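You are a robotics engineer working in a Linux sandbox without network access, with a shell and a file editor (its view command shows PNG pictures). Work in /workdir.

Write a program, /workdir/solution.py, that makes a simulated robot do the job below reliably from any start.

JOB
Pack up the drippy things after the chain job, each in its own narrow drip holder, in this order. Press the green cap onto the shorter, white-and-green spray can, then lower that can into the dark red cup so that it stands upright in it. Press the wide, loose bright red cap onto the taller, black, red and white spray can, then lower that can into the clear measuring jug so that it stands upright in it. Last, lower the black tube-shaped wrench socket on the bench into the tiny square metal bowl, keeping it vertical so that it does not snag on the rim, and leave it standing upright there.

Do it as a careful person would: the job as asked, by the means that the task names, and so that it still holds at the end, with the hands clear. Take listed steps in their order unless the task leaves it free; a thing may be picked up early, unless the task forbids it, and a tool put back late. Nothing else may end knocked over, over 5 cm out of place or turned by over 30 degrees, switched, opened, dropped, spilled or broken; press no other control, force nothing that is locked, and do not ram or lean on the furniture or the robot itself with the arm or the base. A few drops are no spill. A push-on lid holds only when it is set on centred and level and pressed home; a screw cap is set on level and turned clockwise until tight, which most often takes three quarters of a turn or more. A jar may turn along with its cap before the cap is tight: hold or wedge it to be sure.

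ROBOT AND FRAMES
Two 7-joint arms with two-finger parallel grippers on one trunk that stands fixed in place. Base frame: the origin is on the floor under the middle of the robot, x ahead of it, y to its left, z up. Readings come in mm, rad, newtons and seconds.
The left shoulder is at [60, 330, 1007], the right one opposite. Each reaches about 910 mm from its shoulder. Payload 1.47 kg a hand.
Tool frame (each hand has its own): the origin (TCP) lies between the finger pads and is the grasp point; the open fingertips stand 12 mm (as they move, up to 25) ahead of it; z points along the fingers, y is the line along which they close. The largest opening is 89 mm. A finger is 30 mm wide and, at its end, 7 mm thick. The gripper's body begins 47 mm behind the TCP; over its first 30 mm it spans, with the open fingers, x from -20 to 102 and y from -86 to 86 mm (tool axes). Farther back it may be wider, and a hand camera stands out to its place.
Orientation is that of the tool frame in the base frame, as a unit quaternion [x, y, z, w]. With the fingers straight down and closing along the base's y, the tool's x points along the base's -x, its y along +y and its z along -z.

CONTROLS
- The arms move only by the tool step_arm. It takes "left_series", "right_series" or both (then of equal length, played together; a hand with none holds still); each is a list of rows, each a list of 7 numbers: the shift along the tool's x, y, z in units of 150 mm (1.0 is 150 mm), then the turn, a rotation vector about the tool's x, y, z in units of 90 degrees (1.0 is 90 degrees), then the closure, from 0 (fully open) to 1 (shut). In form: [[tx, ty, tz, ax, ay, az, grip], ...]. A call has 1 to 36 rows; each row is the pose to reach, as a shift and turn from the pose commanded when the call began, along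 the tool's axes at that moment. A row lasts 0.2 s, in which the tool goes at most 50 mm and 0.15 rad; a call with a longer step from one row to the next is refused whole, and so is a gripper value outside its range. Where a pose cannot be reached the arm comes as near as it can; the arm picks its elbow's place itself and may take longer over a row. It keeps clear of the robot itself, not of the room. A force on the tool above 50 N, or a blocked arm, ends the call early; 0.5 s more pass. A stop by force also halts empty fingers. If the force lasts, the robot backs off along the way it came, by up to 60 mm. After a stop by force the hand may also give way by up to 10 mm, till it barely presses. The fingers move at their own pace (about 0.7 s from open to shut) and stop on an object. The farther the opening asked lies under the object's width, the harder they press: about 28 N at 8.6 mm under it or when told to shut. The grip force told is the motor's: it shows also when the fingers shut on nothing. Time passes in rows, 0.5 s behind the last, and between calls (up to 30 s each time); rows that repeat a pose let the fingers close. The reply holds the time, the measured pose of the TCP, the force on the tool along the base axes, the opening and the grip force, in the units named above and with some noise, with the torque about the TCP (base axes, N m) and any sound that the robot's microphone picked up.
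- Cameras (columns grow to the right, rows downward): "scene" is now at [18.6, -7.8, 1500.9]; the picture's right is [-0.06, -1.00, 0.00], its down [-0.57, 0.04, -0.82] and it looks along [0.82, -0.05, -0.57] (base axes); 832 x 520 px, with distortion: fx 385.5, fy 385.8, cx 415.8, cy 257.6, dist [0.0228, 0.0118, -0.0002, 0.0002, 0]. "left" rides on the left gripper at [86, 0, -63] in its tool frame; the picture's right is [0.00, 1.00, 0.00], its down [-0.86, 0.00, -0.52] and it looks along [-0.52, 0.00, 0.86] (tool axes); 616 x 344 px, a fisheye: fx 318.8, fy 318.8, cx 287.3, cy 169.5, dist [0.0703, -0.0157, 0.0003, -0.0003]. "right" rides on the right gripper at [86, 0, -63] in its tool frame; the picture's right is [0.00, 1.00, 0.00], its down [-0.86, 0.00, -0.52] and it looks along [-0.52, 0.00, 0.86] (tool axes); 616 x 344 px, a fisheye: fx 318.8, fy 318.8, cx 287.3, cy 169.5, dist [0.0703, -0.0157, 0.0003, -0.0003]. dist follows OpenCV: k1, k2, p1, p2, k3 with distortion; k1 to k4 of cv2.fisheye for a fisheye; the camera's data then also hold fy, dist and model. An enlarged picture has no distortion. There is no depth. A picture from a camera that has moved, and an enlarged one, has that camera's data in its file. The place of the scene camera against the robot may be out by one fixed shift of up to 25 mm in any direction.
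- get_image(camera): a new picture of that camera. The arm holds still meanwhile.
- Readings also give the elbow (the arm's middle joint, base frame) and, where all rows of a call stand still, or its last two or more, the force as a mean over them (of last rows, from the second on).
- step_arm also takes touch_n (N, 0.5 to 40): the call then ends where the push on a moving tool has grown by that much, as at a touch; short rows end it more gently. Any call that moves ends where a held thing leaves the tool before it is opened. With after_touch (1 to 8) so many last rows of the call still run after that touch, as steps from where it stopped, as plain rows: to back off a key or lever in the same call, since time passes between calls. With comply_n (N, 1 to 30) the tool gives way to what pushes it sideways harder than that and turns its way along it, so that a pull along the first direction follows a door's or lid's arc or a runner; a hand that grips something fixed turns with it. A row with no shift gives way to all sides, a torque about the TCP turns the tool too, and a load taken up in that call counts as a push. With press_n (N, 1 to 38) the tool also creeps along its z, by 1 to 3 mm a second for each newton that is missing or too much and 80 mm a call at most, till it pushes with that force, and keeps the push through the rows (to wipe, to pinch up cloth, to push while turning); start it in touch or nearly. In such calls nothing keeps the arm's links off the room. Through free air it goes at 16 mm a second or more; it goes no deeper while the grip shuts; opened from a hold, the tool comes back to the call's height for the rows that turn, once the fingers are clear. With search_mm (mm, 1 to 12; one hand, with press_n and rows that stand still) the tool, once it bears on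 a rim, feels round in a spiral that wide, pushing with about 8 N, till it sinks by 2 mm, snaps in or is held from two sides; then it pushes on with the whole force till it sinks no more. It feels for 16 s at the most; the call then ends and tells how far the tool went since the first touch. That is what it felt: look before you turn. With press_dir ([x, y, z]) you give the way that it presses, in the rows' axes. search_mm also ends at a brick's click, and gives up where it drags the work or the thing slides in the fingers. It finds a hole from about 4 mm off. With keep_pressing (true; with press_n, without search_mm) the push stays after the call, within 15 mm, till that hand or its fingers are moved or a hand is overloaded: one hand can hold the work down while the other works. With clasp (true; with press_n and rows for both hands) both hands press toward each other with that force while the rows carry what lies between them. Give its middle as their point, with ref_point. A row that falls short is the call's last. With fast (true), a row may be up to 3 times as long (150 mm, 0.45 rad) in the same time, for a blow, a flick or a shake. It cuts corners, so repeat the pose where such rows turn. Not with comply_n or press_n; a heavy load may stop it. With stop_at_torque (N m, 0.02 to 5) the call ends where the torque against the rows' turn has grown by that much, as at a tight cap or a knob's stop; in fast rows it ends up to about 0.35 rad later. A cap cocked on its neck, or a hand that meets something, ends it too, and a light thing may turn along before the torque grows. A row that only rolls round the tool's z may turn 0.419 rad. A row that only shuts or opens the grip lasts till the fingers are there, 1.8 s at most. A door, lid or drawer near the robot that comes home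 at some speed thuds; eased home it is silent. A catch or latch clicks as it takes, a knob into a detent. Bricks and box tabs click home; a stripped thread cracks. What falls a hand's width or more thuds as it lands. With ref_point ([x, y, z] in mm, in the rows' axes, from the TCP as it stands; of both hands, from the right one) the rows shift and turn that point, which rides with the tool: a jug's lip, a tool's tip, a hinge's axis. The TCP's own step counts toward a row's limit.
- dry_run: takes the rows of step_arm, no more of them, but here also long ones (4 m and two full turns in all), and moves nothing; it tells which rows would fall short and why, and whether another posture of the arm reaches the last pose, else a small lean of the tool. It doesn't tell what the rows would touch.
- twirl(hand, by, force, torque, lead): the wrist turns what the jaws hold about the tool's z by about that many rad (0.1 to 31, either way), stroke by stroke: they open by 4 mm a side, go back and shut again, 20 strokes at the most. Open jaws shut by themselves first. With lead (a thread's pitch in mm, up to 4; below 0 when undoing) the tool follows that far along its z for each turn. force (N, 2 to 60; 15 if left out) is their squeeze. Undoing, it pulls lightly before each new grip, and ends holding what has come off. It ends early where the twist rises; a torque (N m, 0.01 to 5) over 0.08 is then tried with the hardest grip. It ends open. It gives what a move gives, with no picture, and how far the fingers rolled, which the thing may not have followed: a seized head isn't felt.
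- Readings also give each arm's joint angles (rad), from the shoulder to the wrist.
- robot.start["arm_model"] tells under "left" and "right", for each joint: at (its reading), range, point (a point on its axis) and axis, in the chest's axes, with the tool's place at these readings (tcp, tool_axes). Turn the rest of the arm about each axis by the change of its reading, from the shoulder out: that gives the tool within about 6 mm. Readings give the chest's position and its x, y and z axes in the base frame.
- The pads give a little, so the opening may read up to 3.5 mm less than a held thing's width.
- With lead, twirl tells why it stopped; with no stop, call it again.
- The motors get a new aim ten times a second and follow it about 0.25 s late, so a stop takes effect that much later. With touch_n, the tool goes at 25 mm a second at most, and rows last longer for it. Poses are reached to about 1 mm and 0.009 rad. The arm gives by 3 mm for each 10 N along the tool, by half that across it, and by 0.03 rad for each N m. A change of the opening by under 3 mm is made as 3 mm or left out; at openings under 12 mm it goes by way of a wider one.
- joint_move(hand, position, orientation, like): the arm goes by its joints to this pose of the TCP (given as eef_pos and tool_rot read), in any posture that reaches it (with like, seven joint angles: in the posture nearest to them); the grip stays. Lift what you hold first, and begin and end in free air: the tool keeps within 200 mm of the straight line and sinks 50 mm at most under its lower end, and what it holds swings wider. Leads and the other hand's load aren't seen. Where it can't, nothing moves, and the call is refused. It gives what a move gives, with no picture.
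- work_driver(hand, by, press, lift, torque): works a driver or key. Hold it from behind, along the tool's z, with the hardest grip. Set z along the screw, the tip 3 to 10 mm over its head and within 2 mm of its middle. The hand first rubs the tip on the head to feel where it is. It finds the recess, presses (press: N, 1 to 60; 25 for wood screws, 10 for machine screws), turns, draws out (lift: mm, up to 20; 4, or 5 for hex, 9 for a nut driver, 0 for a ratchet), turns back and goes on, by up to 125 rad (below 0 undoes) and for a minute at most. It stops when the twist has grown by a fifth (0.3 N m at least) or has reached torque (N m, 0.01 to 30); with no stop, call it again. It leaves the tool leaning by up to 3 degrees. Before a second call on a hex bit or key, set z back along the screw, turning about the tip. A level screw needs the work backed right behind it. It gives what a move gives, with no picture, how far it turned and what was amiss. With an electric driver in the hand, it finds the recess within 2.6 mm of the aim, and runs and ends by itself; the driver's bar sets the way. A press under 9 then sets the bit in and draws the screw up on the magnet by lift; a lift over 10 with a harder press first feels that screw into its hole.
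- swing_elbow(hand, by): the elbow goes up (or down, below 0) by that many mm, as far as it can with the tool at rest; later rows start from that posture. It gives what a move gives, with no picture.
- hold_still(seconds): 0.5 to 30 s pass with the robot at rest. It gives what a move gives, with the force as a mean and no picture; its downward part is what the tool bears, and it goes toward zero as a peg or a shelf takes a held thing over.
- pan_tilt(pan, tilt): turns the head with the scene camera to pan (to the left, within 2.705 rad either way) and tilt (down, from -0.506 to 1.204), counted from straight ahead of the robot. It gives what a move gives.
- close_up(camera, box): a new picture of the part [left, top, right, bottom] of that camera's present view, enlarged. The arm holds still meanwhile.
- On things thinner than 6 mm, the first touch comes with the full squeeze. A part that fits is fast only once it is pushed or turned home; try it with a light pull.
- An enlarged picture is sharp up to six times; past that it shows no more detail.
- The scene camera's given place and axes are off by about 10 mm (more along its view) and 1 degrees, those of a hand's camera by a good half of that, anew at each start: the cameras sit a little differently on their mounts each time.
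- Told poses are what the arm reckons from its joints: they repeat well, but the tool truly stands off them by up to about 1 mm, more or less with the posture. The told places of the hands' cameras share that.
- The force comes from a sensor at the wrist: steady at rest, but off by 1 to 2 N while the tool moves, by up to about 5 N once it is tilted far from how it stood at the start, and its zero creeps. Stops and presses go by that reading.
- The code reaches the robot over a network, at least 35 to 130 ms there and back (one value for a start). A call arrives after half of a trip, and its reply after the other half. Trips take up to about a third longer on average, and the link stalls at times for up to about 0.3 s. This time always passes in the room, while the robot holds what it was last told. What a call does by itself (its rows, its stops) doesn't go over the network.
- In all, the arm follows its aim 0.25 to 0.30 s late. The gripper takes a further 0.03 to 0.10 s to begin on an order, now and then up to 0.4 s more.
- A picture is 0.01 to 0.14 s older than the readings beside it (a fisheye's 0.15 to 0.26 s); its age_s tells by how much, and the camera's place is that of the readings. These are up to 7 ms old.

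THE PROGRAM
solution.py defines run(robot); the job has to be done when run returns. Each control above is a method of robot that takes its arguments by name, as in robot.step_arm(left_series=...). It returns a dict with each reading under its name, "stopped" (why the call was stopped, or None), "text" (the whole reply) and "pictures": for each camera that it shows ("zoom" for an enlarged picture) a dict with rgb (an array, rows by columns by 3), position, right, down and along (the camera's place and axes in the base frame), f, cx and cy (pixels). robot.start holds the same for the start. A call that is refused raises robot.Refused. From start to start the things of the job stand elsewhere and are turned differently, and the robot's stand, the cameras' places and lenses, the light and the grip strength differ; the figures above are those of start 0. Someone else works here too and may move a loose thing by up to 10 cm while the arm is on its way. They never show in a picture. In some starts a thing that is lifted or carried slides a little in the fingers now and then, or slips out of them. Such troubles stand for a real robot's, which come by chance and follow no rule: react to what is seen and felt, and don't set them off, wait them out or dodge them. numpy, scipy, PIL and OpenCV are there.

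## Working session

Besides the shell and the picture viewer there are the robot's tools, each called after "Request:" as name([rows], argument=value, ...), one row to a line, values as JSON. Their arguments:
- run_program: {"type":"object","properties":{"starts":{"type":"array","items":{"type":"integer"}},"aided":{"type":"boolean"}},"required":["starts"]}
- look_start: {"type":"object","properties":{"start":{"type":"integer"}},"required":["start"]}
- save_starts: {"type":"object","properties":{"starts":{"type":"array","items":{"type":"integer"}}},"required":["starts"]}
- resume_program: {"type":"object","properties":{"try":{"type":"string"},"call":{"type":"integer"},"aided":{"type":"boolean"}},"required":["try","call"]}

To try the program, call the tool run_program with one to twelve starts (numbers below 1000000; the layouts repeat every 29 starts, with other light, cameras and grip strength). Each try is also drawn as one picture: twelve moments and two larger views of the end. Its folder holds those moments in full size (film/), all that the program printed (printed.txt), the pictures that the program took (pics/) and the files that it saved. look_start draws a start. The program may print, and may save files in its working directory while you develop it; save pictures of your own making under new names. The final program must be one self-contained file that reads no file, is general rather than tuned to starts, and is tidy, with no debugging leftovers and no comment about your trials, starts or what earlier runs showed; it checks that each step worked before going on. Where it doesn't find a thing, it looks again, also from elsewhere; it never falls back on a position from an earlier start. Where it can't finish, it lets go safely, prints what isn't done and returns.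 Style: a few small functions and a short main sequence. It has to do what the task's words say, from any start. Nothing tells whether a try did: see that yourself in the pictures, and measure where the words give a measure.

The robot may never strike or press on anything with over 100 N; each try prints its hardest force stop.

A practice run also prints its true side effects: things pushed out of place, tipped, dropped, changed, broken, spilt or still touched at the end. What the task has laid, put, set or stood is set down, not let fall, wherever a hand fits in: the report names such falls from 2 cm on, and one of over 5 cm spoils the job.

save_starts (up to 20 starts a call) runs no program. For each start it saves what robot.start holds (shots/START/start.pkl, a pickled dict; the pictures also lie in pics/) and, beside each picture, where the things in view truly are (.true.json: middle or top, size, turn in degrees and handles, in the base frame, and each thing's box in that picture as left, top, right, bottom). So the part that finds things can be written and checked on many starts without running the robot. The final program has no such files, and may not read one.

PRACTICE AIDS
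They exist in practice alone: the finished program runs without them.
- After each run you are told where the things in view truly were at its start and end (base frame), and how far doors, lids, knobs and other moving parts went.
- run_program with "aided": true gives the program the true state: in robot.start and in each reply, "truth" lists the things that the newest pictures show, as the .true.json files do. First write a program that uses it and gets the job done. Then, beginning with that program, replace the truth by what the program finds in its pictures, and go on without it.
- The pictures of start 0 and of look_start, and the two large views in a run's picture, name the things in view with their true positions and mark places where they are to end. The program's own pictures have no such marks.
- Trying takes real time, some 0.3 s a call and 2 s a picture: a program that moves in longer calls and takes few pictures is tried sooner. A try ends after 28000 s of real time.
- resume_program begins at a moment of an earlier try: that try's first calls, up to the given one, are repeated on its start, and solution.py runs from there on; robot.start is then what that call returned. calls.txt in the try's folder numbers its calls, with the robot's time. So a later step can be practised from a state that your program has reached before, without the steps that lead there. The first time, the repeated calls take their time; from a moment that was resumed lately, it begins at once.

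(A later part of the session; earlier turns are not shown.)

View /workdir/runs/043_start240/film.png

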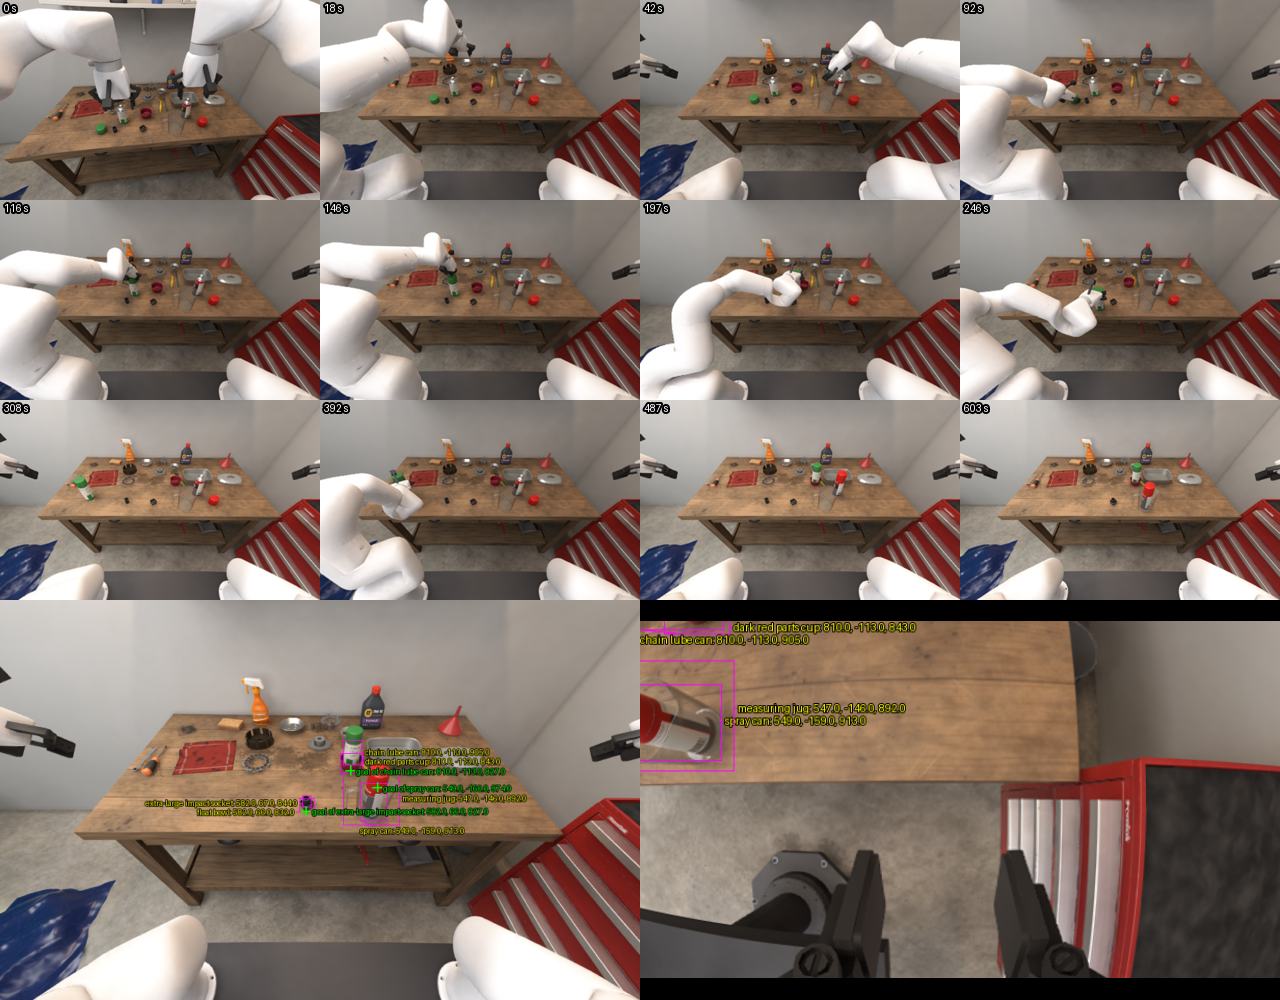

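```bash
cd /workdir && sed -n 480,960p solution.py
```

```text
    """Balls (x, y, z, radius) that cover a hand with its camera."""
    tip, half = finger_length(gap), gap / 2
    balls = [(x, half + 4.5, tip - back, 5.5) for x in (-10, 0, 10) for back in (5, 14, 23)]
    balls += [(-6, half + 10, -16, 11), (6, half + 10, -16, 11), (0, half + 22, -38, 15), (0, half / 2 + 48, -58, 17),
              (0, 12, -67, 21), (0, 35, -67, 21), (0, 25, -97, 32), (0, 15, -130, 38), (0, 15, -165, 42),
              (-45, 10, -98, 20), (-45, 10, -120, 20)]
    balls += [(x, -y, z, radius) for x, y, z, radius in balls]
    balls = np.array(balls + [(88, 0, -85, 27), (55, 0, -118, 16), (0, 0, -205, 45), (0, 0, -247, 48)])
    return np.c_[apply(tool, balls[:, :3]), balls[:, 3]]


def shoulder(hand):
    return np.array([60, 330 * SIDES[hand], 1007])


def wrist(tool, toward):
    """The wrist's middle, which stands off the tool's axis on the side of `toward`."""
    side = apply(np.linalg.inv(tool), toward)[:2]
    return apply(tool, [*(76 * side / np.linalg.norm(side)), -247])


def link_balls(start, end):
    return np.c_[np.linspace(start, end, 10), np.full(10, 60)]


def kinematics(start, hand, angles):
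    """At these joint angles: the tool's pose, and each joint's place and axis."""
    model, chain, points, axes = start["arm_model"][hand], pose(start["chest position"]), [], []
    for point, axis, turn in zip(np.array(model["point"]), np.array(model["axis"]), np.subtract(angles, model["at"])):
        points.append(apply(chain, point))
        axes.append(chain[:3, :3] @ axis)
        chain = chain @ swung(pose(), point, turn * axis)
    tool = pose(model["tcp"])
    tool[:3, :3] = np.transpose(model["tool_axes"])
    return chain @ tool, np.array(points), np.array(axes)


def arm_balls(start, hand, angles):
    """Balls that cover an arm's links. The forearm stands off the elbow and bulges to one side of the wrist."""
    _, points, axes = kinematics(start, hand, angles)
    forearm, bulge = (points[3] - points[4]) @ axes[4] * axes[4], 70 * SIDES[hand] * axes[5]
    corners = [*points[1:4], *(points[4] + [forearm, 0.6 * forearm, 0.3 * forearm + bulge, bulge]), *points[5:]]
    return np.vstack([link_balls(*link) for link in zip(corners, corners[1:])])


class Rig:
    """The robot, with what is known about its cameras and the things."""

    def __init__(self, robot):
        self.robot, self.state = robot, dict(robot.start)
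        self.things, self.surveys, self.vain_tries = make_things(), 0, 0
        self.mounts, self.wood, self.overview = {}, {}, None
        self.room, self.front = None, np.inf
        self.closure, self.hand = dict.fromkeys(SIDES, 0.0), "left"
        self.held, self.in_hand, self.taken_from, self.retrying = None, None, None, False
        self.snapped, self.popped, self.aim, self.failed = False, False, pose(), []
        self.before_fall, self.knocks = {}, {}

    def call(self, control, **arguments):
        try:
            reply = getattr(self.robot, control)(**arguments)
        except self.robot.Refused as refusal:
            raise Trouble(f"{control} was refused: {refusal}")
        self.state.update(reply)
        for sound in reply.get("heard", "").split(", "):
            self.snapped |= sound == "snap"
            self.popped = sound == "pop" or self.popped and sound != "snap"
        if self.held:
            self.check_hold()
        return reply

    def check_hold(self):
        """Follow the held thing. If it is gone, it will be looked for first on the bench below."""
        thing, thing.pose = self.held, self.tool() @ self.in_hand
        if abs(self.gap() - 2 * thing.radius) > 6 or self.state[f"{self.hand}_grasp_force"] < 6:
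            thing.missing, thing.pose = True, pose((*thing.middle[:2], BENCH))
            self.note_holders()
            self.release()
            raise Trouble(f"the {thing.name} has left the fingers")

    def note_holders(self):
        """Remember where the holders stood, as a thing that falls or slides down may knock them."""
        self.before_fall = {thing: thing.foot.copy() for thing in self.things.values()
                            if not (thing.grip or thing.missing)}

    def release(self):
        """Open the fingers. A cap that has come loose is from now on a thing of its own again."""
        thing, self.held = self.held, None
        self.open(open_gap(thing))
        if self.popped and thing.parts:
            can, cap = thing.parts
            can.pose, cap.pose = thing.pose, thing.pose @ pose((thing.height - cap.height) * UP)
            can.missing = cap.missing = thing.missing
            self.things.update({can.name: can, cap.name: cap})
            self.snapped = self.popped = False

    def balk(self, reason):
        """Give up the pose that the hand is working toward, and shun it from now on."""
        self.failed.append(self.aim)
        raise Trouble(reason)

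    def tool(self, hand=None):
        hand = hand or self.hand
        return pose(self.state[f"{hand}_eef_pos"], Rotation.from_quat(self.state[f"{hand}_tool_rot"]).as_rotvec())

    def gap(self, hand=None):
        return self.state[f"{hand or self.hand}_finger_gap"]

    def force(self):
        return np.array(self.state[f"{self.hand}_ft_force"])

    def rows(self, poses, hand=None):
        hand = hand or self.hand
        steps = [np.linalg.inv(self.tool(hand)) @ goal for goal in poses]
        return {f"{hand}_series": [[*(step[:3, 3] / 150), *(rotvec(step) / (np.pi / 2)), self.closure[hand]]
                                   for step in steps]}

    def move(self, *goals, step=35, **options):
        """Go through these poses in straight lines; tell why the hand stopped early, if it did."""
        poses = stepped([self.tool(), *goals], step)
        for first in range(0, len(poses), 36):
            stopped = self.call("step_arm", **self.rows(poses[first:first + 36]), **options)["stopped"]
            if stopped:
                return stopped
        return None

    def glide(self, *goals, step=35):
        if self.move(*goals, step=step):
            self.balk("the hand met something")

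    def align(self, goal, within=1.0):
        for _ in range(3):
            shift, turn = distance(self.tool(), goal)
            if shift < within and turn < within / 70:
                return
            self.glide(goal, step=15)
        if distance(self.tool(), goal)[0] > 3 + within:
            self.balk("the hand does not get there")

    def settle(self):
        """Wait till the hand is at rest, so that its told pose holds for the next pictures."""
        for _ in range(5):
            before = self.tool()
            self.call("hold_still", seconds=0.5)
            if distance(before, self.tool())[0] < 1.5:
                return

    def open(self, gap):
        self.closure[self.hand] = 1 - gap / 89
        self.call("step_arm", **self.rows([self.tool()]))

    def picture(self, camera, points=None):
        """A picture, enlarged on `points` where they are given, with the robot masked."""
        if points is None:
            view = View(camera, self.call("get_image", camera=camera)["pictures"][camera])
        else:
            pixels = np.clip(self.overview.project(points), 0, self.overview.free.shape[::-1])
            box = [int(value) for value in (*pixels.min(0), *pixels.max(0))]
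            view = View(camera, self.call("close_up", camera=camera, box=box)["pictures"]["zoom"])
        view.pose, view.wood = view.pose @ self.mounts.get(camera, pose()), self.wood.get(camera)
        for hand in SIDES:
            balls = np.vstack([hand_balls(self.tool(hand), self.gap(hand)),
                               arm_balls(self.robot.start, hand, self.state[f"{hand}_joint angles"])])
            view = view.covered(ball[:3] + ball[3] * BALL for ball in balls)
        return view


BALL = Rotation.create_group("I").apply([0.3, 0.2, 0.93])


def box_corners(x, y, heights):
    return np.array(list(itertools.product(x, y, np.add(heights, BENCH))))


# ---------------------------------------------------------------- finding the things

ON_BENCH = [(20, 0, 0, 0, 0, 0), (0, 20, 0, 0, 0, 0), (0, 0, 0, 0, 0, 0.5)]
TIPPED = [(0, 0, 3, 0, 0, 0), (0, 0, 0, 0.02, 0, 0), (0, 0, 0, 0, 0.02, 0)]
ABSENT, LIKELY, SURE = 0.02, 0.08, 0.12        # how well an outline fits
LOOKOUTS = [(540, 400, 1200, 30, 31), (620, 290, 1100, 0, 10), (600, 120, 1200, -10, 40), (560, 130, 1100, -70, 31)]
LOOKOUT_SHIFTS = [(0, 0, 0), (60, 70, 30), (-50, -40, 50)]


def views_of(rig, thing, views):
    """The views with what stands before or around the thing masked."""
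    def depth(other, view):
        return np.inf if other.missing else np.linalg.norm(other.top - view.eye)

    def rim_round(inner):
        return max([0] + [other.top[2] for other in solid if not (other.grip or inner.missing)
                          and other is not inner and apart(other.foot, inner.foot) < other.radius])

    solid = [other for other in rig.things.values() if other.colour != "clear" and not other.missing]
    bodies = {other: mesh(other)[0][mesh(other)[0][..., 2] > rim_round(other)] for other in solid}
    others = [other for other in solid if other.name != thing.name]
    views = [view.covered(bodies[other] for other in others if depth(other, view) < depth(thing, view))
             for view in views]
    for view in views:
        view.hidden_below = rim_round(thing)
    return views


def updated(old, new):
    """Two measures that nearly agree are averaged."""
    return blend(old, new, 0.5) if old is not None and all(np.less(distance(old, new), (4, 0.2))) else new


def places_near(rig, thing, views, within):
    """The likely places on the bench, at most `within` from where the thing was."""
    return [place for place in likely_places(thing, views)
            if thing.pose is None or apart(place, thing.foot) < within and place[0] > rig.front - 70]


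def search_standing(rig, thing, views, within):
    views = views_of(rig, thing, views)
    places = places_near(rig, thing, views, within)[:12]
    starts = [headed(place, turn) for place in places for turn in thing.turns[:3]]
    score, found = best_fits(thing, starts, views, ON_BENCH)[0]
    if score > ABSENT and thing.turns[3:]:
        stayed = not thing.missing and distance(thing.pose, found)[0] < 5
        starts = [thing.pose] if stayed else [headed(found[:3, 3], turn) for turn in thing.turns]
        return best_fits(thing, starts, views, ON_BENCH)[0]
    return score, found


def search_seated(rig, thing, views, within):
    """The best fit of the thing standing where the job wants it."""
    name, floor = SEATS[thing.name]
    target = rig.things[name]
    if target.missing or not target.upright or apart(target.foot, thing.foot) > within:
        return 0, None
    guess = replace(thing, pose=raised(target.pose, floor), missing=False)
    shifts = itertools.product((-3, 0, 3), (-3, 0, 3), [0])
    starts = [headed(guess.foot + shift, turn) for shift in shifts for turn in thing.turns]
    score, found = best_fits(guess, starts, views_of(rig, guess, views), ON_BENCH)[0]
    return score * (score > SURE), found


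def search_fallen(rig, thing, views, within):
    """The best fit of the thing lying on its side."""
    if within < np.inf:
        return 0, None
    views = views_of(rig, thing, views)
    places = places_near(rig, replace(thing, cue=(thing.radius, thing.cue[1])), views, within)[:4]
    on_side = lying(thing) @ pose((thing.height / 2 - 0.9 * thing.cue[0]) * UP)
    starts = [headed(place, turn) @ on_side for place in places for turn in range(0, 360, 8)]
    starts = [found @ pose(along * UP) for _, found in best_fits(thing, starts, views, ON_BENCH)[:-1][:8]
              for along in range(-35, 36, 7)]
    score, found = best_fits(thing, starts, views, ON_BENCH + TIPPED)[0]
    return score * (score > SURE), found


def find(rig, thing, views, within=np.inf):
    """Put the thing where these views show it, at most `within` from where it was, or mark it missing."""
    last, searches = thing.pose, [search_standing]
    score, best = 0, None
    if last is not None:
        score, best = fit(thing, last, views_of(rig, thing, views), ON_BENCH + TIPPED * (not thing.upright))
        searches += [search_seated, search_fallen] * (thing.name in SEATS)
        if last[2, 2] < -0.9 and not thing.missing:
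            searches.remove(search_standing)
    if score is None and not thing.missing:
        return
    if thing.missing or score < SURE:
        bar = 0 if thing.missing else max(1.3 * score, LIKELY)
        match, found = max([search(rig, thing, views, within) for search in searches], key=lambda result: result[0])
        if match > max(bar, score or 0):
            score, best = match, found
    if (score or 0) > LIKELY:
        thing.pose, thing.missing = updated(last, best), False
    elif not thing.missing:
        thing.missing = score < ABSENT


def check_way_up(rig, cap, views):
    """The outline does not tell whether a cap stands upside down, but the shade inside it does."""
    glows = [top_glow(view, cap) for view in views_of(rig, cap, views) if view.camera == "scene"]
    glows = [glow for glow in glows if glow is not None]
    if glows and cap.pose[2, 2] * (np.mean(glows) - 0.13) < 0:
        cap.pose = cap.pose @ pose(cap.height * UP, (np.pi, 0, 0))


def find_all(rig, views, within=np.inf):
    for thing in rig.things.values():
        if thing is not rig.held:
            find(rig, thing, views, within)
        if thing.is_cap and not (rig.held or thing.missing) and abs(thing.pose[2, 2]) > 0.95:
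            check_way_up(rig, thing, views)


def bench_pictures(rig):
    return [rig.picture("scene", box_corners((420, 920), (y - 220, y + 220), (0, 110))) for y in (-350, 0, 350)]


def hand_pictures(rig, hand, shift):
    rig.hand, views = hand, []
    for x, y, z, yaw, lean in LOOKOUTS:
        rig.glide(tool_pose(np.add((x, y, z), shift) * (1, SIDES[hand], 1), SIDES[hand] * yaw, lean))
        rig.settle()
        views.append(rig.picture(hand))
    rig.glide(home_pose(hand))
    swing_home(rig, hand)
    return views


def survey(rig):
    """Look over the bench with all cameras, each time from other places, and find everything."""
    shift, rig.surveys = LOOKOUT_SHIFTS[rig.surveys % len(LOOKOUT_SHIFTS)], rig.surveys + 1
    views = bench_pictures(rig) + hand_pictures(rig, "left", shift) + hand_pictures(rig, "right", shift)
    if not rig.mounts:
        rig.mounts = calibrate(views)
        for view in (rig.overview, *views):
            view.pose = view.pose @ rig.mounts[view.camera]
        rig.wood = {camera: wood_colour([view for view in views if view.camera == camera]) for camera in rig.mounts}
    for view in views:
        view.wood = rig.wood[view.camera]
    find_all(rig, views)
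    for thing in rig.things.values():
        if not thing.missing and thing.upright:
            rig.front = min(rig.front, thing.foot[0] - thing.radius)
    rig.room = bare_room(views, rig.front, obstacles(rig))


def look(rig, thing):
    """Check from close by where a thing is, and how the held one sits in the fingers."""
    rig.settle()
    before = thing.top
    points = np.vstack([ring for shown in (thing, rig.held or thing) for ring in mesh(shown)[0]])
    views = [rig.picture(rig.hand), rig.picture("scene", np.vstack([points + (50, 70, 0), points - (50, 70, 30)]))]
    if rig.held:
        measure_hold(rig, views)
    if thing is not rig.held:
        find(rig, thing, views, within=130)
        if thing.missing or np.linalg.norm(thing.top - before) > 12:
            raise Trouble(f"the {thing.name} is not where it was")


def measure_hold(rig, views):
    """A held thing can slide down the pads and swing between them, a can that was taken lying very far."""
    thing, tool = rig.held, rig.tool()
    views, (x, y, z, tcp) = views_of(rig, thing, views), tool[:3].T
    axis = thing.pose[:3, 2]
    turns = [(*np.cross(turn, thing.middle - tcp), *turn) for turn in (0.02 * y, 0.005 * np.cross(y, axis))]
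    freedoms = [(*x, 0, 0, 0), (*0.5 * y, 0, 0, 0), (*z, 0, 0, 0), (0, 0, 0, *0.1 * axis), *turns]
    stayed, best = fit(thing, thing.pose, views, freedoms)
    slips = list(itertools.product(np.arange(0, thing.peak - tcp[2] + 32, 6), (-0.14, -0.07, 0, 0.07, 0.14)))
    if thing.name.endswith("can") and not rig.taken_from.upright:
        slips += [(0, swing) for swing in np.arange(-1.6, 1.6, 0.1)]
    starts = [swung(raised(thing.pose, -drop), tcp, swing * y) for drop, swing in slips]
    score, found = best_fits(thing, starts, views, np.vstack([freedoms, 2 * np.array(freedoms[:3])]))[0]
    if score > 0.03 + 1.3 * (stayed or 0):
        stayed, best = score, found
    if (stayed or 0) > LIKELY:
        if thing.foot[2] - best[2, 3] > 20:
            rig.note_holders()
        thing.pose = updated(thing.pose, best)
        rig.in_hand = np.linalg.inv(tool) @ thing.pose


# ---------------------------------------------------------------- planning

HOME_JOINTS = [-0.6, -0.55, 0, 2.05, 0.25, 1.15, -0.55]
LEANS = (15, 23, 30, 38, 45, 53, 60, 68)
REACH = (230, 630)                 # from the shoulder to the wrist, a little short of folded and stretched
MARGIN = 15                        # kept from everything while travelling
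CLUTTER = 30                       # height of the flat things that lie about


def home_pose(hand):
    return tool_pose((400, 560 * SIDES[hand], 1200), 0, 31)


def spare_reach(hand, tool):
    stretch = np.linalg.norm(wrist(tool, shoulder(hand)) - shoulder(hand))
    return min(stretch - REACH[0], REACH[1] - stretch)


def body_balls(hand, tool, gap):
    joint = wrist(tool, shoulder(hand) - 400 * UP)
    return np.vstack([hand_balls(tool, gap), link_balls(joint, (joint + shoulder(hand) + 150 * UP) / 2)])


def sag(tool):
    """How far the forearm reaches down among the flat things if the arm takes its lowest posture."""
    return max(0, BENCH + CLUTTER + 60 + 103 * np.hypot(*tool[:2, 2]) - apply(tool, -247 * UP)[2])


def obstacles(rig, *but):
    return np.vstack([posts(thing) for thing in rig.things.values() if thing.pose is not None and thing not in but])


def gaps_to(balls, cylinders):
    """For each ball and upright cylinder: the gap beside it, and that over its top."""
    beside = np.linalg.norm(balls[:, None, :2] - cylinders[:, :2], axis=2) - cylinders[:, 2]
    return beside - balls[:, 3:], balls[:, 2:3] - balls[:, 3:] - cylinders[:, 3]


def rating(rig, hand, tool, gap, cylinders, lift):
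    """How good a pose is to work at, coming from `lift` above; below zero where it will not do."""
    balls, spare = body_balls(hand, tool, gap), min(spare_reach(hand, tool), spare_reach(hand, raised(tool, lift)))
    if spare < 0 or min(balls[:, 2] - balls[:, 3]) < BENCH:
        return -np.inf
    room = np.maximum(*gaps_to(balls, cylinders)).min()
    outward = (tool[:3, 3] - shoulder(hand))[:2]
    twist = distance(tool, tool_pose(tool[:3, 3], np.degrees(np.arctan2(*outward[::-1])), 28))[1]
    doubt = sum(np.exp(-np.dot(distance(failed, tool), (1 / 40, 1))) for failed in rig.failed)
    return min(room, 25) + min(spare, 10) / 2 - 8 * twist - 20 * doubt - sag(tool) / 3 if room > 3 else -np.inf


def overhang(rig, thing, place, cylinders):
    """How far a thing in this pose, with a margin round it, reaches over other things or off the bare bench."""
    balls = np.c_[apply(place, np.outer(np.linspace(0, thing.height, 5), UP)), np.full(5, thing.radius + MARGIN)]
    room = ndimage.map_coordinates(rig.room, (balls[:, :2] - AREA[::2]).T / 5, order=0)
    return max(0, *(balls[:, 3] - room), MARGIN - gaps_to(balls, cylinders)[0].min())


def exposure(rig, thing, places, cylinders):
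    """The overhang of a thing, summed along a way through these poses."""
    return sum(distance(here, there)[0] * overhang(rig, thing, (here + there) / 2, cylinders)
               for here, there in zip(places, places[1:]))


def routes(rig, hand, start, goal, gap, thing=None, in_hand=None):
    """Ways from start to goal, or to just over it, that pass round or over the things, the best first.
    A carried thing may slide down or fall, so it is kept low, and if possible over the bare bench."""
    cylinders, load = obstacles(rig, thing), load_points(thing, in_hand) if thing else None
    end = raised(goal, min(0, start[2, 3] - goal[2, 3])) if thing else goal
    shift, turn = distance(start, end)
    sideways = np.cross(UP, (end - start)[:3, 3]) / (shift + 1)
    ways = []
    for bow in (0, -70, 70, -140, 140) if shift > 120 else (0,):
        shares = np.linspace(0, 1, int(max((shift + abs(bow)) / 25, turn / 0.15)) + 2)
        poses = [pose(bow * np.sin(np.pi * share) * sideways) @ blend(start, end, share) for share in shares]
        clear = np.array([tool[2, 3] + lift_needed(hand, tool, gap, cylinders, load) for tool in poses])
        heights = ndimage.maximum_filter1d(clear, 3)
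        heights = np.minimum(np.maximum.accumulate(heights), np.maximum.accumulate(heights[::-1])[::-1])
        way = [raised(tool, z - tool[2, 3]) for tool, z in zip([*poses, goal], [*heights, max(clear[-1], goal[2, 3])])]
        if all(spare_reach(hand, tool) > 0 for tool in way[2:]):
            risk = exposure(rig, thing, [tool @ in_hand for tool in poses], cylinders) if thing else 0
            ways.append((heights.max() + 0.4 * abs(bow) + risk / 60, way))
    return [way for _, way in sorted(ways, key=lambda way: way[0])]


def lift_needed(hand, tool, gap, cylinders, load):
    balls = body_balls(hand, tool, gap)
    if load is not None:
        balls = np.vstack([balls, np.c_[apply(tool, load), np.zeros(len(load))]])
    beside, over = gaps_to(balls, cylinders)
    lowest = min(over[beside < MARGIN].min(initial=np.inf), min(balls[:, 2] - balls[:, 3]) - BENCH - CLUTTER)
    return max(0, MARGIN - lowest)


def load_points(thing, in_hand):
    return mesh(replace(thing, pose=in_hand))[0][::3, ::3].reshape(-1, 3)


def joints_allow(rig, hand, poses):
    """Whether the arm, moving its joints as little as it can, gets through these poses within their ranges."""
    angles, ranges = rig.state[f"{hand}_joint angles"], np.transpose(rig.robot.start["arm_model"][hand]["range"])
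    for goal in stepped([rig.tool(hand), *poses], 35):
        for _ in range(4):
            tool, points, axes = kinematics(rig.robot.start, hand, angles)
            moves = np.c_[np.cross(axes, tool[:3, 3] - points) / 1000, axes]
            miss = np.r_[(goal - tool)[:3, 3] / 1000, rotvec(goal @ np.linalg.inv(tool))]
            change = moves @ np.linalg.solve(moves.T @ moves + 0.02 ** 2 * np.eye(6), miss)
            angles = np.clip(angles + change / max(1, np.abs(change).max() / 0.3), *ranges)
        if distance(tool, goal)[0] > 8:
            return False
    return True


def arm_follows(rig, hand, poses):
    picks = np.unique(np.linspace(0, len(poses) - 1, 36).astype(int))
    return "fall short" not in rig.call("dry_run", **rig.rows([poses[i] for i in picks], hand))["text"]


def holding_pose(thing, point, yaw, lean):
    """The tool's pose for taking a thing with the pads reaching down to `point`."""
    spare = finger_length(2 * thing.radius) - 20
    height = 20 * np.cos(np.radians(lean)) + 15 * np.sin(np.radians(abs(lean)))
    return tool_pose(point + height * UP, yaw, lean) @ pose((0, 0, -spare))
```

```bash
cd /workdir && sed -n 960,1413p solution.py
```

```text
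    return tool_pose(point + height * UP, yaw, lean) @ pose((0, 0, -spare))


def lying_hold(thing, spot, turn, lean, roll):
    """The tool's pose for taking a lying thing at `spot` on its axis, tipped by `roll` (rad) about that axis."""
    point, depth = apply(thing.pose, spot * UP), min(thing.radius - 4, 24) - 26 * abs(roll)
    take = holding_pose(thing, point - depth * UP, thing.heading + turn, lean)
    return swung(take, point + 10 * UP, roll * thing.pose[:3, 2])


def palm_clears(thing, take):
    balls = hand_balls(np.linalg.inv(thing.pose) @ take, open_gap(thing))
    return np.maximum(*gaps_to(balls[balls[:, 3] > 20], np.array([(0, 0, thing.radius, thing.height)]))).min() > 8


def lying_holds(thing):
    """Groups of tool poses that take a lying thing, a capped can always short of its cap."""
    spots, rolls = np.linspace(0.17, 0.65, 5) * thing.height, (0, -0.35, 0.35) if thing.radius > 25 else (0,)
    grips = [(spots, turn, lean, roll) for turn in (0, 180) for lean in (0, 15, 23, 38) for roll in rolls]
    grips += [(spots[-1:], turn, sign * lean, 0) for turn, sign in ((0, -1), (180, 1)) for lean in LEANS[1:7]]
    groups = [[lying_hold(thing, spot, turn, lean, roll) for spot in places] for places, turn, lean, roll in grips]
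    return [[take for take in group if palm_clears(thing, take)] for group in groups]


def holds(thing):
    """Groups of tool poses that take a thing as it rests; from the side less deep, to leave room for the palm."""
    if abs(thing.pose[2, 2]) < 0.7:
        return lying_holds(thing)
    grips = [(thing.grip, lean, 0) for lean in LEANS] + [(thing.waist, lean, -6) for lean in (68, 75) if thing.waist]
    return [[holding_pose(thing, thing.middle + (height - thing.height / 2) * UP, yaw, lean) @ pose((0, 0, depth))
             for yaw in range(0, 360, 10)] for height, lean, depth in grips]


def seating_pose(in_hand, seat):
    """The tool's pose that brings the held thing to `seat`, with the fingers pointing along the seat's x."""
    grasp = np.linalg.inv(in_hand)
    return seat @ pose(rotvec=-np.arctan2(grasp[1, 2], grasp[0, 2]) * UP) @ grasp


def seats_on(target, floor):
    return [headed(target.foot + floor * UP, yaw) for yaw in range(-130, 131, 10)]


def free_seats(rig, thing, near, within):
    """Poses on the bare bench within a distance of `near`, the closest first, in three lists: standing ones,
    lying ones from which a hand could stand the thing up, and all lying ones."""
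    places = [place for place in level_grid(0, 50)[2:7, 3:-2].reshape(-1, 3) if apart(place, near) < within]
    places.sort(key=lambda place: apart(place, near))
    cylinders = obstacles(rig, thing)

    def is_free(seat):
        return not overhang(rig, thing, seat, cylinders)

    def is_handy(seat):
        take = lying_hold(replace(thing, pose=seat), 0.65 * thing.height, 180, 38, 0)
        return any(rating(rig, hand, take, open_gap(thing), cylinders, 70) > 0 for hand in SIDES)

    standing = [headed(place, yaw) for place in places for yaw in range(-120, 121, 20)]
    crosswise = [headed(place, yaw) @ lying(thing) for place in places for yaw in (-120, -90, -60, 60, 90, 120)]
    crosswise = list(filter(is_free, crosswise))
    return list(filter(is_free, standing)), list(filter(is_handy, crosswise)), crosswise


def best_of(options, count):
    return sorted([option for option in options if option[0] > -np.inf], key=lambda option: -option[0])[:count]


def rated_seats(rig, hand, thing, in_hand, seats, target):
    """The best (rating, seat) for putting a thing down, in or on the target if there is one."""
    cylinders, options = obstacles(rig, thing, target), []
    for rank, seat in enumerate(seats):
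        lift = MARGIN + (target.top[2] - seat[2, 3] if target else CLUTTER)
        put = seating_pose(in_hand, seat)
        options.append((rating(rig, hand, put, open_gap(thing), cylinders, lift) - rank / 50, seat))
    return best_of(options, 20)


def grasp_options(rig, thing, seats, target):
    """Hands and poses with which a thing may be both taken and put, the best first."""
    def insecurity(take):
        return apart(take[:3, 3], thing.middle) / 6 + 40 * abs(take[2, 1]) + 45 * (not by_waist(thing, take))

    cylinders, options = obstacles(rig, thing), []
    for hand, group in itertools.product(SIDES, holds(thing)):
        takes = [(rating(rig, hand, take, open_gap(thing), cylinders, 70) - insecurity(take), take) for take in group]
        for rated, take in best_of(takes, 3):
            in_hand = np.linalg.inv(take) @ thing.pose
            options += [(rated + more, hand, take, in_hand, seating_pose(in_hand, seat))
                        for more, seat in rated_seats(rig, hand, thing, in_hand, seats, target)[:3]]
    return best_of(options, 60)


def plan_grasp(rig, thing, seats, target=None):
    """The hand and its pose for taking a thing so that it can then be put on one of the seats, if there is a way."""
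    for _, hand, take, in_hand, put in grasp_options(rig, thing, seats, target):
        there = routes(rig, hand, rig.tool(hand), take, open_gap(thing))
        onward = routes(rig, hand, take, put, 2 * thing.radius, thing, in_hand)
        ways = [[*first, take, *second, put] for first in there[:1] for second in onward[:1]]
        if any(joints_allow(rig, hand, way) and arm_follows(rig, hand, way) for way in ways):
            return hand, take
    return None


def plan_seat(rig, seats, target=None):
    """The seat on which the held thing can best be put, if there is a way."""
    for _, seat in rated_seats(rig, rig.hand, rig.held, rig.in_hand, seats, target):
        if take_aim(rig, seating_pose(rig.in_hand, seat)):
            return seat
    return None


def plan_press(rig, cap):
    """The pose in which the shut fingertips touch the middle of a cap."""
    tools = [tool_pose(cap.top, yaw, lean) @ pose((13, 0, -24.5)) for yaw in range(-90, 91, 15) for lean in LEANS]
    options = [(rating(rig, rig.hand, raised(tool, 8), 0, obstacles(rig), 30) - 20 * tool[2, 2], tool)
               for tool in tools]
    for _, tool in best_of(options, 10):
        if take_aim(rig, tool):
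            return tool
    raise Trouble(f"no way to press on the {cap.name}")


def plan_slide(rig, holder, wanted):
    """As much of the wanted shift as there is room for, for the holder and for the hand over it."""
    cylinders, shift = obstacles(rig, rig.held, holder), pose()

    def room(step):
        return gaps_to(posts(replace(holder, pose=step @ holder.pose))[:, [0, 1, 3, 2]], cylinders)[0].min()

    for step in stepped([pose(), pose(wanted)], 5):
        tool = step @ rig.tool()
        rated = rating(rig, rig.hand, tool, open_gap(rig.held), cylinders, MARGIN)
        if rated == -np.inf or room(step) < min(MARGIN, room(shift)) or not joints_allow(rig, rig.hand, [tool]):
            break
        shift = step
    return shift[:3, 3]


def take_aim(rig, goal):
    """Make this the pose to work toward; tell whether the hand can get there."""
    rig.aim, way = goal, way_to(rig, goal, goal)
    return way and arm_follows(rig, rig.hand, [*way, goal])


def short_of(rig, way, target):
    """The part of a way along which the held thing is still clear of the target, seen from above."""
    def is_clear(tool):
        ball = np.r_[apply(tool @ rig.in_hand, rig.held.height / 2 * UP), rig.held.radius]
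        return gaps_to(ball[None], posts(target))[0].min() > MARGIN

    return [way[0], *itertools.takewhile(is_clear, way[1:])]


def way_to(rig, goal, *onward):
    """The best way to the goal from which the arm can also go on through the onward poses, if there is one."""
    ways = routes(rig, rig.hand, rig.tool(), goal, rig.gap(), rig.held, rig.in_hand)
    return next((way for way in ways if joints_allow(rig, rig.hand, [*way, *onward])), None)


# ---------------------------------------------------------------- handling

def travel(rig, *goals, onward=(), target=None):
    """Go to the first goal that can be reached, or as low over it as keeps clear of everything.
    With a target, stop before the held thing comes over it."""
    for goal in goals:
        way = way_to(rig, goal, *onward)
        if way:
            way = short_of(rig, way, target) if target else way
            rig.glide(*way)
            return rig.align(way[-1], within=3)
    rig.balk("no free way")


def park(rig):
    """Go home, or where no straight way leads there, just up; then take the home posture by the joints."""
    try:
        if distance(rig.tool(), home_pose(rig.hand))[0] > 20:
            travel(rig, home_pose(rig.hand))
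    except Trouble:
        rig.move(raised(rig.tool(), BENCH + 350 - rig.tool()[2, 3]))
    swing_home(rig, rig.hand)


def swing_home(rig, hand):
    home = home_pose(hand)
    rig.call("joint_move", hand=hand, position=list(home[:3, 3]), like=HOME_JOINTS,
             orientation=list(Rotation.from_matrix(home[:3, :3]).as_quat()))


def look_over(rig, tool, thing):
    """Draw back or aside from a pose till the hand's camera has the thing in its middle, and look."""
    offset = apply(tool, (86, 0, -63)) - (thing.top if thing.upright else thing.middle)
    heading = np.cross(UP, tool[:3, 1])
    slant = np.arctan2(tool[:3, 2] @ heading, -tool[2, 2]) - np.radians(31)
    back = np.clip(offset @ heading + offset[2] * np.tan(slant), 0, 200) * heading
    offsets = [(1, 0), (0.7, 0), (0.4, 70), (0.4, -70), (0, 80), (0, -80), (0, 0)]
    travel(rig, *[pose(aside * tool[:3, 1] - share * back) @ tool for share, aside in offsets], onward=[tool])
    look(rig, thing)


def grasp(rig, thing, take):
    """Close the fingers on a thing, with the planned pose corrected by two looks; tell the empty hand's force."""
    planned, rig.aim = thing.middle, take
    rig.open(open_gap(thing))
    look_over(rig, raised(take, 80), thing)
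    travel(rig, pose(thing.middle - planned) @ take)
    look(rig, thing)
    take, empty = pose(thing.middle - planned) @ take, rig.force()
    rig.align(raised(take, rig.tool()[2, 3] - take[2, 3]), within=2)
    if rig.move(take, step=10, touch_n=4):
        rig.balk(f"the hand met something beside the {thing.name}")
    rig.align(take)
    rig.open(0)
    if abs(rig.gap() - 2 * thing.radius) > 4:
        rig.open(open_gap(thing))
        rig.balk(f"the {thing.name} is not between the fingers")
    rig.open(rig.gap() - (3 if thing.is_cap else 8))        # firm, but the fingers cannot snap shut
    rig.held, rig.in_hand, rig.taken_from = thing, np.linalg.inv(rig.tool()) @ thing.pose, replace(thing)
    rig.retrying = False
    return empty


def pick(rig, thing, hand, take):
    """Take a thing, lift it till it hangs free, and make sure that it has come along and is held deep enough."""
    rig.hand = hand
    empty = grasp(rig, thing, take)
    take, deep = rig.tool(), np.linalg.inv(rig.in_hand)
    rig.in_hand[1, 3] -= (rig.in_hand @ np.r_[deep[2, 3] * UP, 1])[1]
    rig.glide(raised(take, 22 + 2 * apart(take[:3, 3], thing.middle)), step=20)
    look(rig, thing)
    weightless = thing.parts and (empty - rig.force())[2] < 1.2
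    if weightless or distance(deep, np.linalg.inv(rig.in_hand))[0] > 0.4 * (thing.height - thing.grip):
        rig.move(take, step=5, touch_n=4)
        rig.popped |= bool(weightless) and distance(rig.tool(), take)[0] < 10
        let_go(rig, rig.taken_from.pose)
        raise Trouble(f"the {thing.name} has not come along")


def lower(rig, seat, slack=8):
    """Go straight down till the held thing touches its seat; tell its pose there."""
    start, put = rig.tool(), seating_pose(rig.in_hand, seat)
    rig.snapped = False
    touched = rig.move(raised(put, slack), step=10, touch_n=4) or rig.move(raised(put, -slack - 4), step=2.5, touch_n=3)
    if not touched or rig.tool()[2, 3] - put[2, 3] > slack + 1:
        rig.glide(start, step=15)
        rig.balk(f"the {rig.held.name} has not come down on its seat")
    return put @ rig.in_hand


def let_go(rig, resting):
    """Open the fingers; the thing stays below them, as high and turned as in the resting pose."""
    rig.held.pose = pose((rig.held.pose - resting)[:3, 3] * (1, 1, 0)) @ resting
    rig.release()


def set_down(rig, near, within=np.inf):
    """Put the held thing on a free place, upright if the arm can do that."""
    for seats in free_seats(rig, rig.held, near, within):
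        seat = plan_seat(rig, seats)
        if seat is not None:
            travel(rig, seating_pose(rig.in_hand, seat))
            look(rig, rig.held)
            rig.align(raised(seating_pose(rig.in_hand, seat), CLUTTER), within=2)
            return let_go(rig, lower(rig, seat, CLUTTER))
    raise Trouble(f"no free place for the {rig.held.name}")


def relocate(rig, thing, near, within=np.inf):
    """Stand a fallen or awkwardly placed thing on a free place, or else lay it so that the next try can."""
    for seats in free_seats(rig, thing, near, within):
        plan = plan_grasp(rig, thing, seats)
        if plan:
            pick(rig, thing, *plan)
            return set_down(rig, near, within)
    rig.vain_tries += 1
    raise Trouble(f"no way to take the {thing.name}")


def bring(rig, thing, target, floor):
    """Carry a thing upright over the target and lower it till its foot rests `floor` over the target's."""
    if rig.held is not thing:
        plan = plan_grasp(rig, thing, seats_on(target, floor), target)
        if not plan:
            relocate(rig, thing, target.foot, max(350, 0.7 * apart(thing.foot, target.foot)))
            raise Trouble(f"the {thing.name} had to be moved first")
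        pick(rig, thing, *plan)
        look(rig, target)
    seat, planned, depth = plan_seat(rig, seats_on(target, floor), target), target.foot.copy(), target.height - floor
    if seat is None:
        rig.failed.append(rig.aim)
        set_down(rig, target.foot)
        raise Trouble(f"the {thing.name} has to be taken anew")

    def put(height):
        return seating_pose(rig.in_hand, pose(target.foot - planned + height * UP) @ seat)

    travel(rig, put(0), onward=[put(0)], target=target)
    look(rig, target)
    travel(rig, put(0))
    look(rig, target)
    rig.align(put(depth + 8))
    return lower(rig, pose(target.foot - planned) @ seat)


def push(rig, force, free):
    """Push down with a force, giving way sideways; `free` is the force read in free air."""
    sideways = 0.6 * (rig.force() - free) * (1, 1, 0)
    return rig.call("step_arm", **rig.rows([pose(sideways) @ rig.tool()] * 5), press_n=force,
                    press_dir=list(-rig.tool()[2, :3]))["stopped"]


def push_till_snap(rig, forces):
    free = rig.force() * (1, 1, 0)
    for force in forces:
        if rig.snapped or push(rig, force, free):
            break
    push(rig, 1.5, free)


def press_with_fingertips(rig, cap):
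    look_over(rig, raised(rig.tool(), 80), cap)
    rig.open(0)
    touch = plan_press(rig, cap)
    travel(rig, touch)
    rig.align(raised(touch, 8))
    if not rig.move(raised(touch, -6), step=3, touch_n=3):
        raise Trouble(f"the {cap.name} is not on its can")
    push_till_snap(rig, range(8, 39, 5))


def put_on_cap(rig, cap, can, seam):
    """Seat the cap with what force the grip can bear; if that does not snap it on, press on its top."""
    if not stands_on(rig, cap, can, seam):
        seated = bring(rig, cap, can, seam)
        rig.open(0)
        push_till_snap(rig, range(4, 21, 4))
        let_go(rig, seated)
        can.pose[:2, 3] = cap.foot[:2]
    if not rig.snapped:
        press_with_fingertips(rig, cap)
    if not rig.snapped:
        raise Trouble(f"the {cap.name} has not snapped on")
    rig.things[can.name] = capped(can, rig.things.pop(cap.name), seam)


def slide_back(rig, holder):
    """Draw a holder that a falling thing has knocked away back to its place, by the thing that is held in it."""
    shift, start = plan_slide(rig, holder, -rig.knocks.pop(holder)), raised(rig.tool(), 2)
    play = shift / (np.linalg.norm(shift) + 1) * (holder.profile[0][1] - rig.held.radius - 2)
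    rig.move(start, pose(shift + play) @ start, step=5, touch_n=5)
    rig.move(pose(-play) @ rig.tool(), pose(-play - 6 * UP) @ rig.tool(), step=3, touch_n=3)
    holder.pose = pose((rig.tool() - start)[:3, 3] * (1, 1, 0)) @ holder.pose


def stand_in(rig, thing, holder, floor):
    resting = bring(rig, thing, holder, floor)
    if np.linalg.norm(rig.knocks.get(holder, 0)) > 35:
        slide_back(rig, holder)
    let_go(rig, resting)
    look_over(rig, raised(rig.tool(), 80), thing)


# ---------------------------------------------------------------- the job

ROUNDS, VAIN_TRIES = 25, 6


def stands_on(rig, thing, target, floor):
    if thing is rig.held or thing.missing or target.missing:
        return False
    return (apart(thing.foot, target.foot) < target.radius - thing.radius + 5 and thing.upright
            and abs(thing.foot[2] - target.foot[2] - floor) < 8)


def open_steps(rig):
    """The steps that do not hold yet, that of the held thing first. A cap that is on is part of its can."""
    steps = [(rig.things[name], rig.things[target], floor)
             for name, (target, floor) in SEATS.items() if name in rig.things]
    return sorted([step for step in steps if step[0].is_cap or not stands_on(rig, *step)],
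                  key=lambda step: step[0] is not rig.held)


def get_ready(rig):
    for hand in SIDES:
        swing_home(rig, hand)
    rig.call("pan_tilt", pan=0, tilt=0.8)
    rig.overview = rig.picture("scene")


def any_missing(rig):
    return any(thing.missing for thing in rig.things.values())


def take_stock(rig):
    """See where everything is now; search with the hands' cameras too for what is missing.
    A thing stays in the hand for one more try only."""
    if not rig.overview:
        get_ready(rig)
    retrying, rig.retrying = rig.retrying, not rig.retrying
    if retrying or not rig.held or not rig.taken_from.upright:
        clear_hands(rig)
    if rig.held or not any_missing(rig):
        find_all(rig, bench_pictures(rig), within=130)
    if any_missing(rig):
        clear_hands(rig)
        survey(rig)
    while rig.before_fall:
        holder, place = rig.before_fall.popitem()
        rig.knocks[holder] = rig.knocks.get(holder, 0) + (holder.foot - place) * (1, 1, 0)


def clear_hands(rig):
    if rig.held:
        set_down(rig, rig.held.foot)
    park(rig)


def leave_here(rig):
    """The last way to free the hand: straight down till the held thing bears on something."""
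    if rig.held:
        rig.move(raised(rig.tool(), BENCH - rig.tool()[2, 3]), step=5, touch_n=4)
        let_go(rig, rig.held.pose)
        park(rig)


def do_step(rig, thing, target, floor):
    for needed in (target, thing):
        if needed.missing:
            rig.vain_tries += 1
            raise Trouble(f"the {needed.name} is not found")
        if needed is not rig.held and not needed.upright:
            clear_hands(rig)
            return relocate(rig, needed, target.foot)
    skill = put_on_cap if thing.is_cap else stand_in
    skill(rig, thing, target, floor)


def run(robot):
    rig = Rig(robot)
    for _ in range(ROUNDS):
        try:
            take_stock(rig)
            if not open_steps(rig) or rig.vain_tries >= VAIN_TRIES:
                break
            do_step(rig, *open_steps(rig)[0])
        except (Trouble, ValueError, cv2.error) as trouble:
            print(trouble)
    for way_out in (clear_hands, leave_here):
        try:
            way_out(rig)
        except Trouble as trouble:
            print(trouble)
    for thing, target, _ in open_steps(rig):
        print(f"not done: {thing.name} to {target.name}")
```

```bash
cd /workdir && ls runs/043_start240 runs/043_start240/film && cat mp.py && awk '{print substr($0,1,220)}' runs/043_start240/calls.txt | sed -n 85,220p
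```

```text
runs/043_start240:
calls.txt
film
film.png
pics
printed.txt
solution.py

runs/043_start240/film:
00_0s.png
01_18s.png
02_42s.png
03_92s.png
04_116s.png
05_146s.png
06_197s.png
07_246s.png
08_308s.png
09_392s.png
10_487s.png
11_603s.png
import cv2,numpy as np,sys,glob
d=f'runs/{sys.argv[1]}/pics/'; ims=[]
for n in sys.argv[2:]:
    f=glob.glob(d+f'{int(n):03d}_*.png')[0]; im=cv2.imread(f); k=min(616/im.shape[1],344/im.shape[0]); im=cv2.resize(im,None,fx=k,fy=k)
    c=np.zeros((344,616,3),np.uint8); c[:im.shape[0],:im.shape[1]]=im; cv2.putText(c,n,(5,20),0,.7,(0,255,255),2); ims.append(c)
ims+=[0*ims[0]]*(len(ims)%2)
cv2.imwrite('my/m.png',np.vstack([np.hstack(ims[i:i+2]) for i in range(0,len(ims),2)]))
85 135.4 s step_arm
86 137.1 s step_arm
87 138.8 s step_arm
88 140.5 s step_arm
89 142.3 s step_arm
90 144.0 s step_arm
91 145.7 s step_arm
92 150.9 s step_arm
93 152.3 s joint_move
94 152.4 s close_up
95 152.6 s close_up
96 152.8 s close_up
97 155.9 s dry_run
98 157.4 s step_arm
99 162.5 s step_arm
100 163.6 s hold_still
101 163.8 s get_image
102 163.9 s close_up
103 165.9 s step_arm
104 167.1 s hold_still
105 167.2 s get_image
106 167.3 s close_up
107 172.2 s step_arm
108 173.1 s step_arm
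109 174.0 s step_arm
110 175.7 s step_arm
111 176.6 s step_arm
112 177.7 s step_arm
113 178.8 s hold_still
114 179.1 s get_image
115 179.3 s close_up
116 182.2 s hold_still
117 182.3 s get_image
118 182.4 s close_up
119 185.4 s dry_run
120 187.6 s step_arm
121 188.7 s hold_still
122 188.9 s get_image
123 189.0 s close_up
124 193.2 s step_arm
125 194.3 s hold_still
126 194.5 s get_image
127 194.7 s close_up
128 197.3 s step_arm
129 198.7 s step_arm
130 199.6 s step_arm
131 199.8 s close_up
132 199.9 s close_up
133 200.1 s close_up
134 200.6 s dry_run
135 201.6 s step_arm
136 202.7 s hold_still
137 202.9 s get_image
138 203.0 s close_up
139 208.9 s step_arm
140 210.0 s hold_still
141 210.1 s get_image
142 210.3 s close_up
143 212.8 s dry_run
144 217.3 s step_arm
145 218.4 s hold_still
146 218.6 s get_image
147 218.7 s close_up
148 221.7 s step_arm
149 222.7 s step_arm
150 223.7 s step_arm
151 223.9 s close_up
152 224.0 s close_up
153 224.2 s close_up
154 225.1 s dry_run
155 226.9 s step_arm
156 228.0 s hold_still
157 228.1 s get_image
158 228.3 s close_up
159 232.5 s step_arm
160 233.6 s hold_still
161 233.7 s get_image
162 233.9 s close_up
163 236.6 s dry_run
164 240.7 s step_arm
165 241.8 s hold_still
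166 242.0 s get_image
167 242.1 s close_up
168 244.5 s step_arm
169 245.8 s step_arm
170 246.0 s close_up
171 246.2 s close_up
172 246.3 s close_up
173 247.9 s dry_run
174 251.4 s step_arm
175 252.6 s hold_still
176 252.7 s get_image
177 252.8 s close_up
178 256.4 s step_arm
179 257.5 s hold_still
180 257.6 s get_image
181 257.8 s close_up
182 260.5 s dry_run
183 263.1 s step_arm
184 264.2 s hold_still
185 264.4 s get_image
186 264.5 s close_up
187 267.5 s step_arm
188 268.4 s step_arm
189 269.8 s step_arm
190 270.0 s close_up
191 270.2 s close_up
192 270.3 s close_up
193 272.2 s dry_run
194 276.9 s step_arm
195 278.1 s hold_still
196 278.2 s get_image
197 278.4 s close_up
198 280.8 s step_arm
199 281.7 s step_arm
200 282.6 s step_arm
201 283.4 s dry_run
202 285.5 s step_arm
203 286.4 s step_arm
204 287.3 s step_arm
205 288.2 s step_arm
206 288.4 s close_up
207 288.6 s close_up
208 288.7 s close_up
209 290.2 s dry_run
210 292.3 s step_arm
211 293.2 s step_arm
212 294.1 s step_arm
213 295.3 s hold_still
214 295.4 s get_image
215 295.6 s close_up
216 298.1 s step_arm
217 299.0 s step_arm
218 302.7 s step_arm
219 303.8 s step_arm
220 308.2 s step_arm
```

```bash
cd /workdir && ls runs/043_start240/pics | grep png | tr '\n' ' '
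```

```text
000_left.png 000_right.png 000_scene.png 005_scene.png 008_zoom.png 009_zoom.png 010_zoom.png 014_left.png 017_left.png 021_left.png 024_left.png 031_right.png 035_right.png 038_right.png 042_right.png 052_left.png 053_zoom.png 056_left.png 057_zoom.png 065_left.png 066_zoom.png 068_left.png 069_zoom.png 074_left.png 075_zoom.png 078_left.png 080_zoom.png 097_left.png 098_zoom.png 113_zoom.png 114_zoom.png 115_zoom.png 121_left.png 122_zoom.png 126_left.png 127_zoom.png 136_left.png 137_zoom.png 139_left.png 140_zoom.png 145_left.png 146_zoom.png 149_left.png 150_zoom.png 155_zoom.png 156_zoom.png 157_zoom.png 161_left.png 162_zoom.png 166_left.png 167_zoom.png 171_left.png 172_zoom.png 177_zoom.png 178_zoom.png 179_zoom.png 183_left.png 184_zoom.png 188_left.png 189_zoom.png 193_left.png 194_zoom.png 197_zoom.png 199_zoom.png 200_zoom.png 204_left.png 205_zoom.png 208_left.png 209_zoom.png 214_left.png 215_zoom.png 219_zoom.png 220_zoom.png 221_zoom.png 226_left.png 227_zoom.png 236_zoom.png 237_zoom.png 238_zoom.png 245_left.png 246_zoom.png 254_zoom.png 255_zoom.png 256_zoom.png 259_left.png 262_left.png 265_left.png 268_left.png 274_right.png 277_right.png 280_right.png 284_right.png 292_left.png 293_zoom.png 296_left.png 297_zoom.png 304_left.png 305_zoom.png 307_left.png 308_zoom.png 312_left.png 313_zoom.png 316_left.png 317_zoom.png 325_left.png 326_zoom.png 329_zoom.png 330_zoom.png 331_zoom.png 337_right.png 338_zoom.png 341_right.png 342_zoom.png 348_right.png 349_zoom.png 351_right.png 352_zoom.png 356_right.png 357_zoom.png 361_right.png 362_zoom.png 377_zoom.png 378_zoom.png 379_zoom.png 384_right.png 385_zoom.png 388_right.png 389_zoom.png 395_right.png 396_zoom.png 398_right.png 399_zoom.png 404_right.png 405_zoom.png 408_right.png 409_zoom.png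 416_right.png 417_zoom.png 421_zoom.png 422_zoom.png 423_zoom.png 428_right.png 429_zoom.png 432_right.png 433_zoom.png 439_right.png 440_zoom.png 442_right.png 443_zoom.png 448_right.png 449_zoom.png 452_right.png 453_zoom.png 460_right.png 461_zoom.png 464_zoom.png 465_zoom.png 466_zoom.png 
```

```bash
cd /workdir && python mp.py 043_start240 136 137 139 140 145 146 149 150
```

```text
(no output)
```

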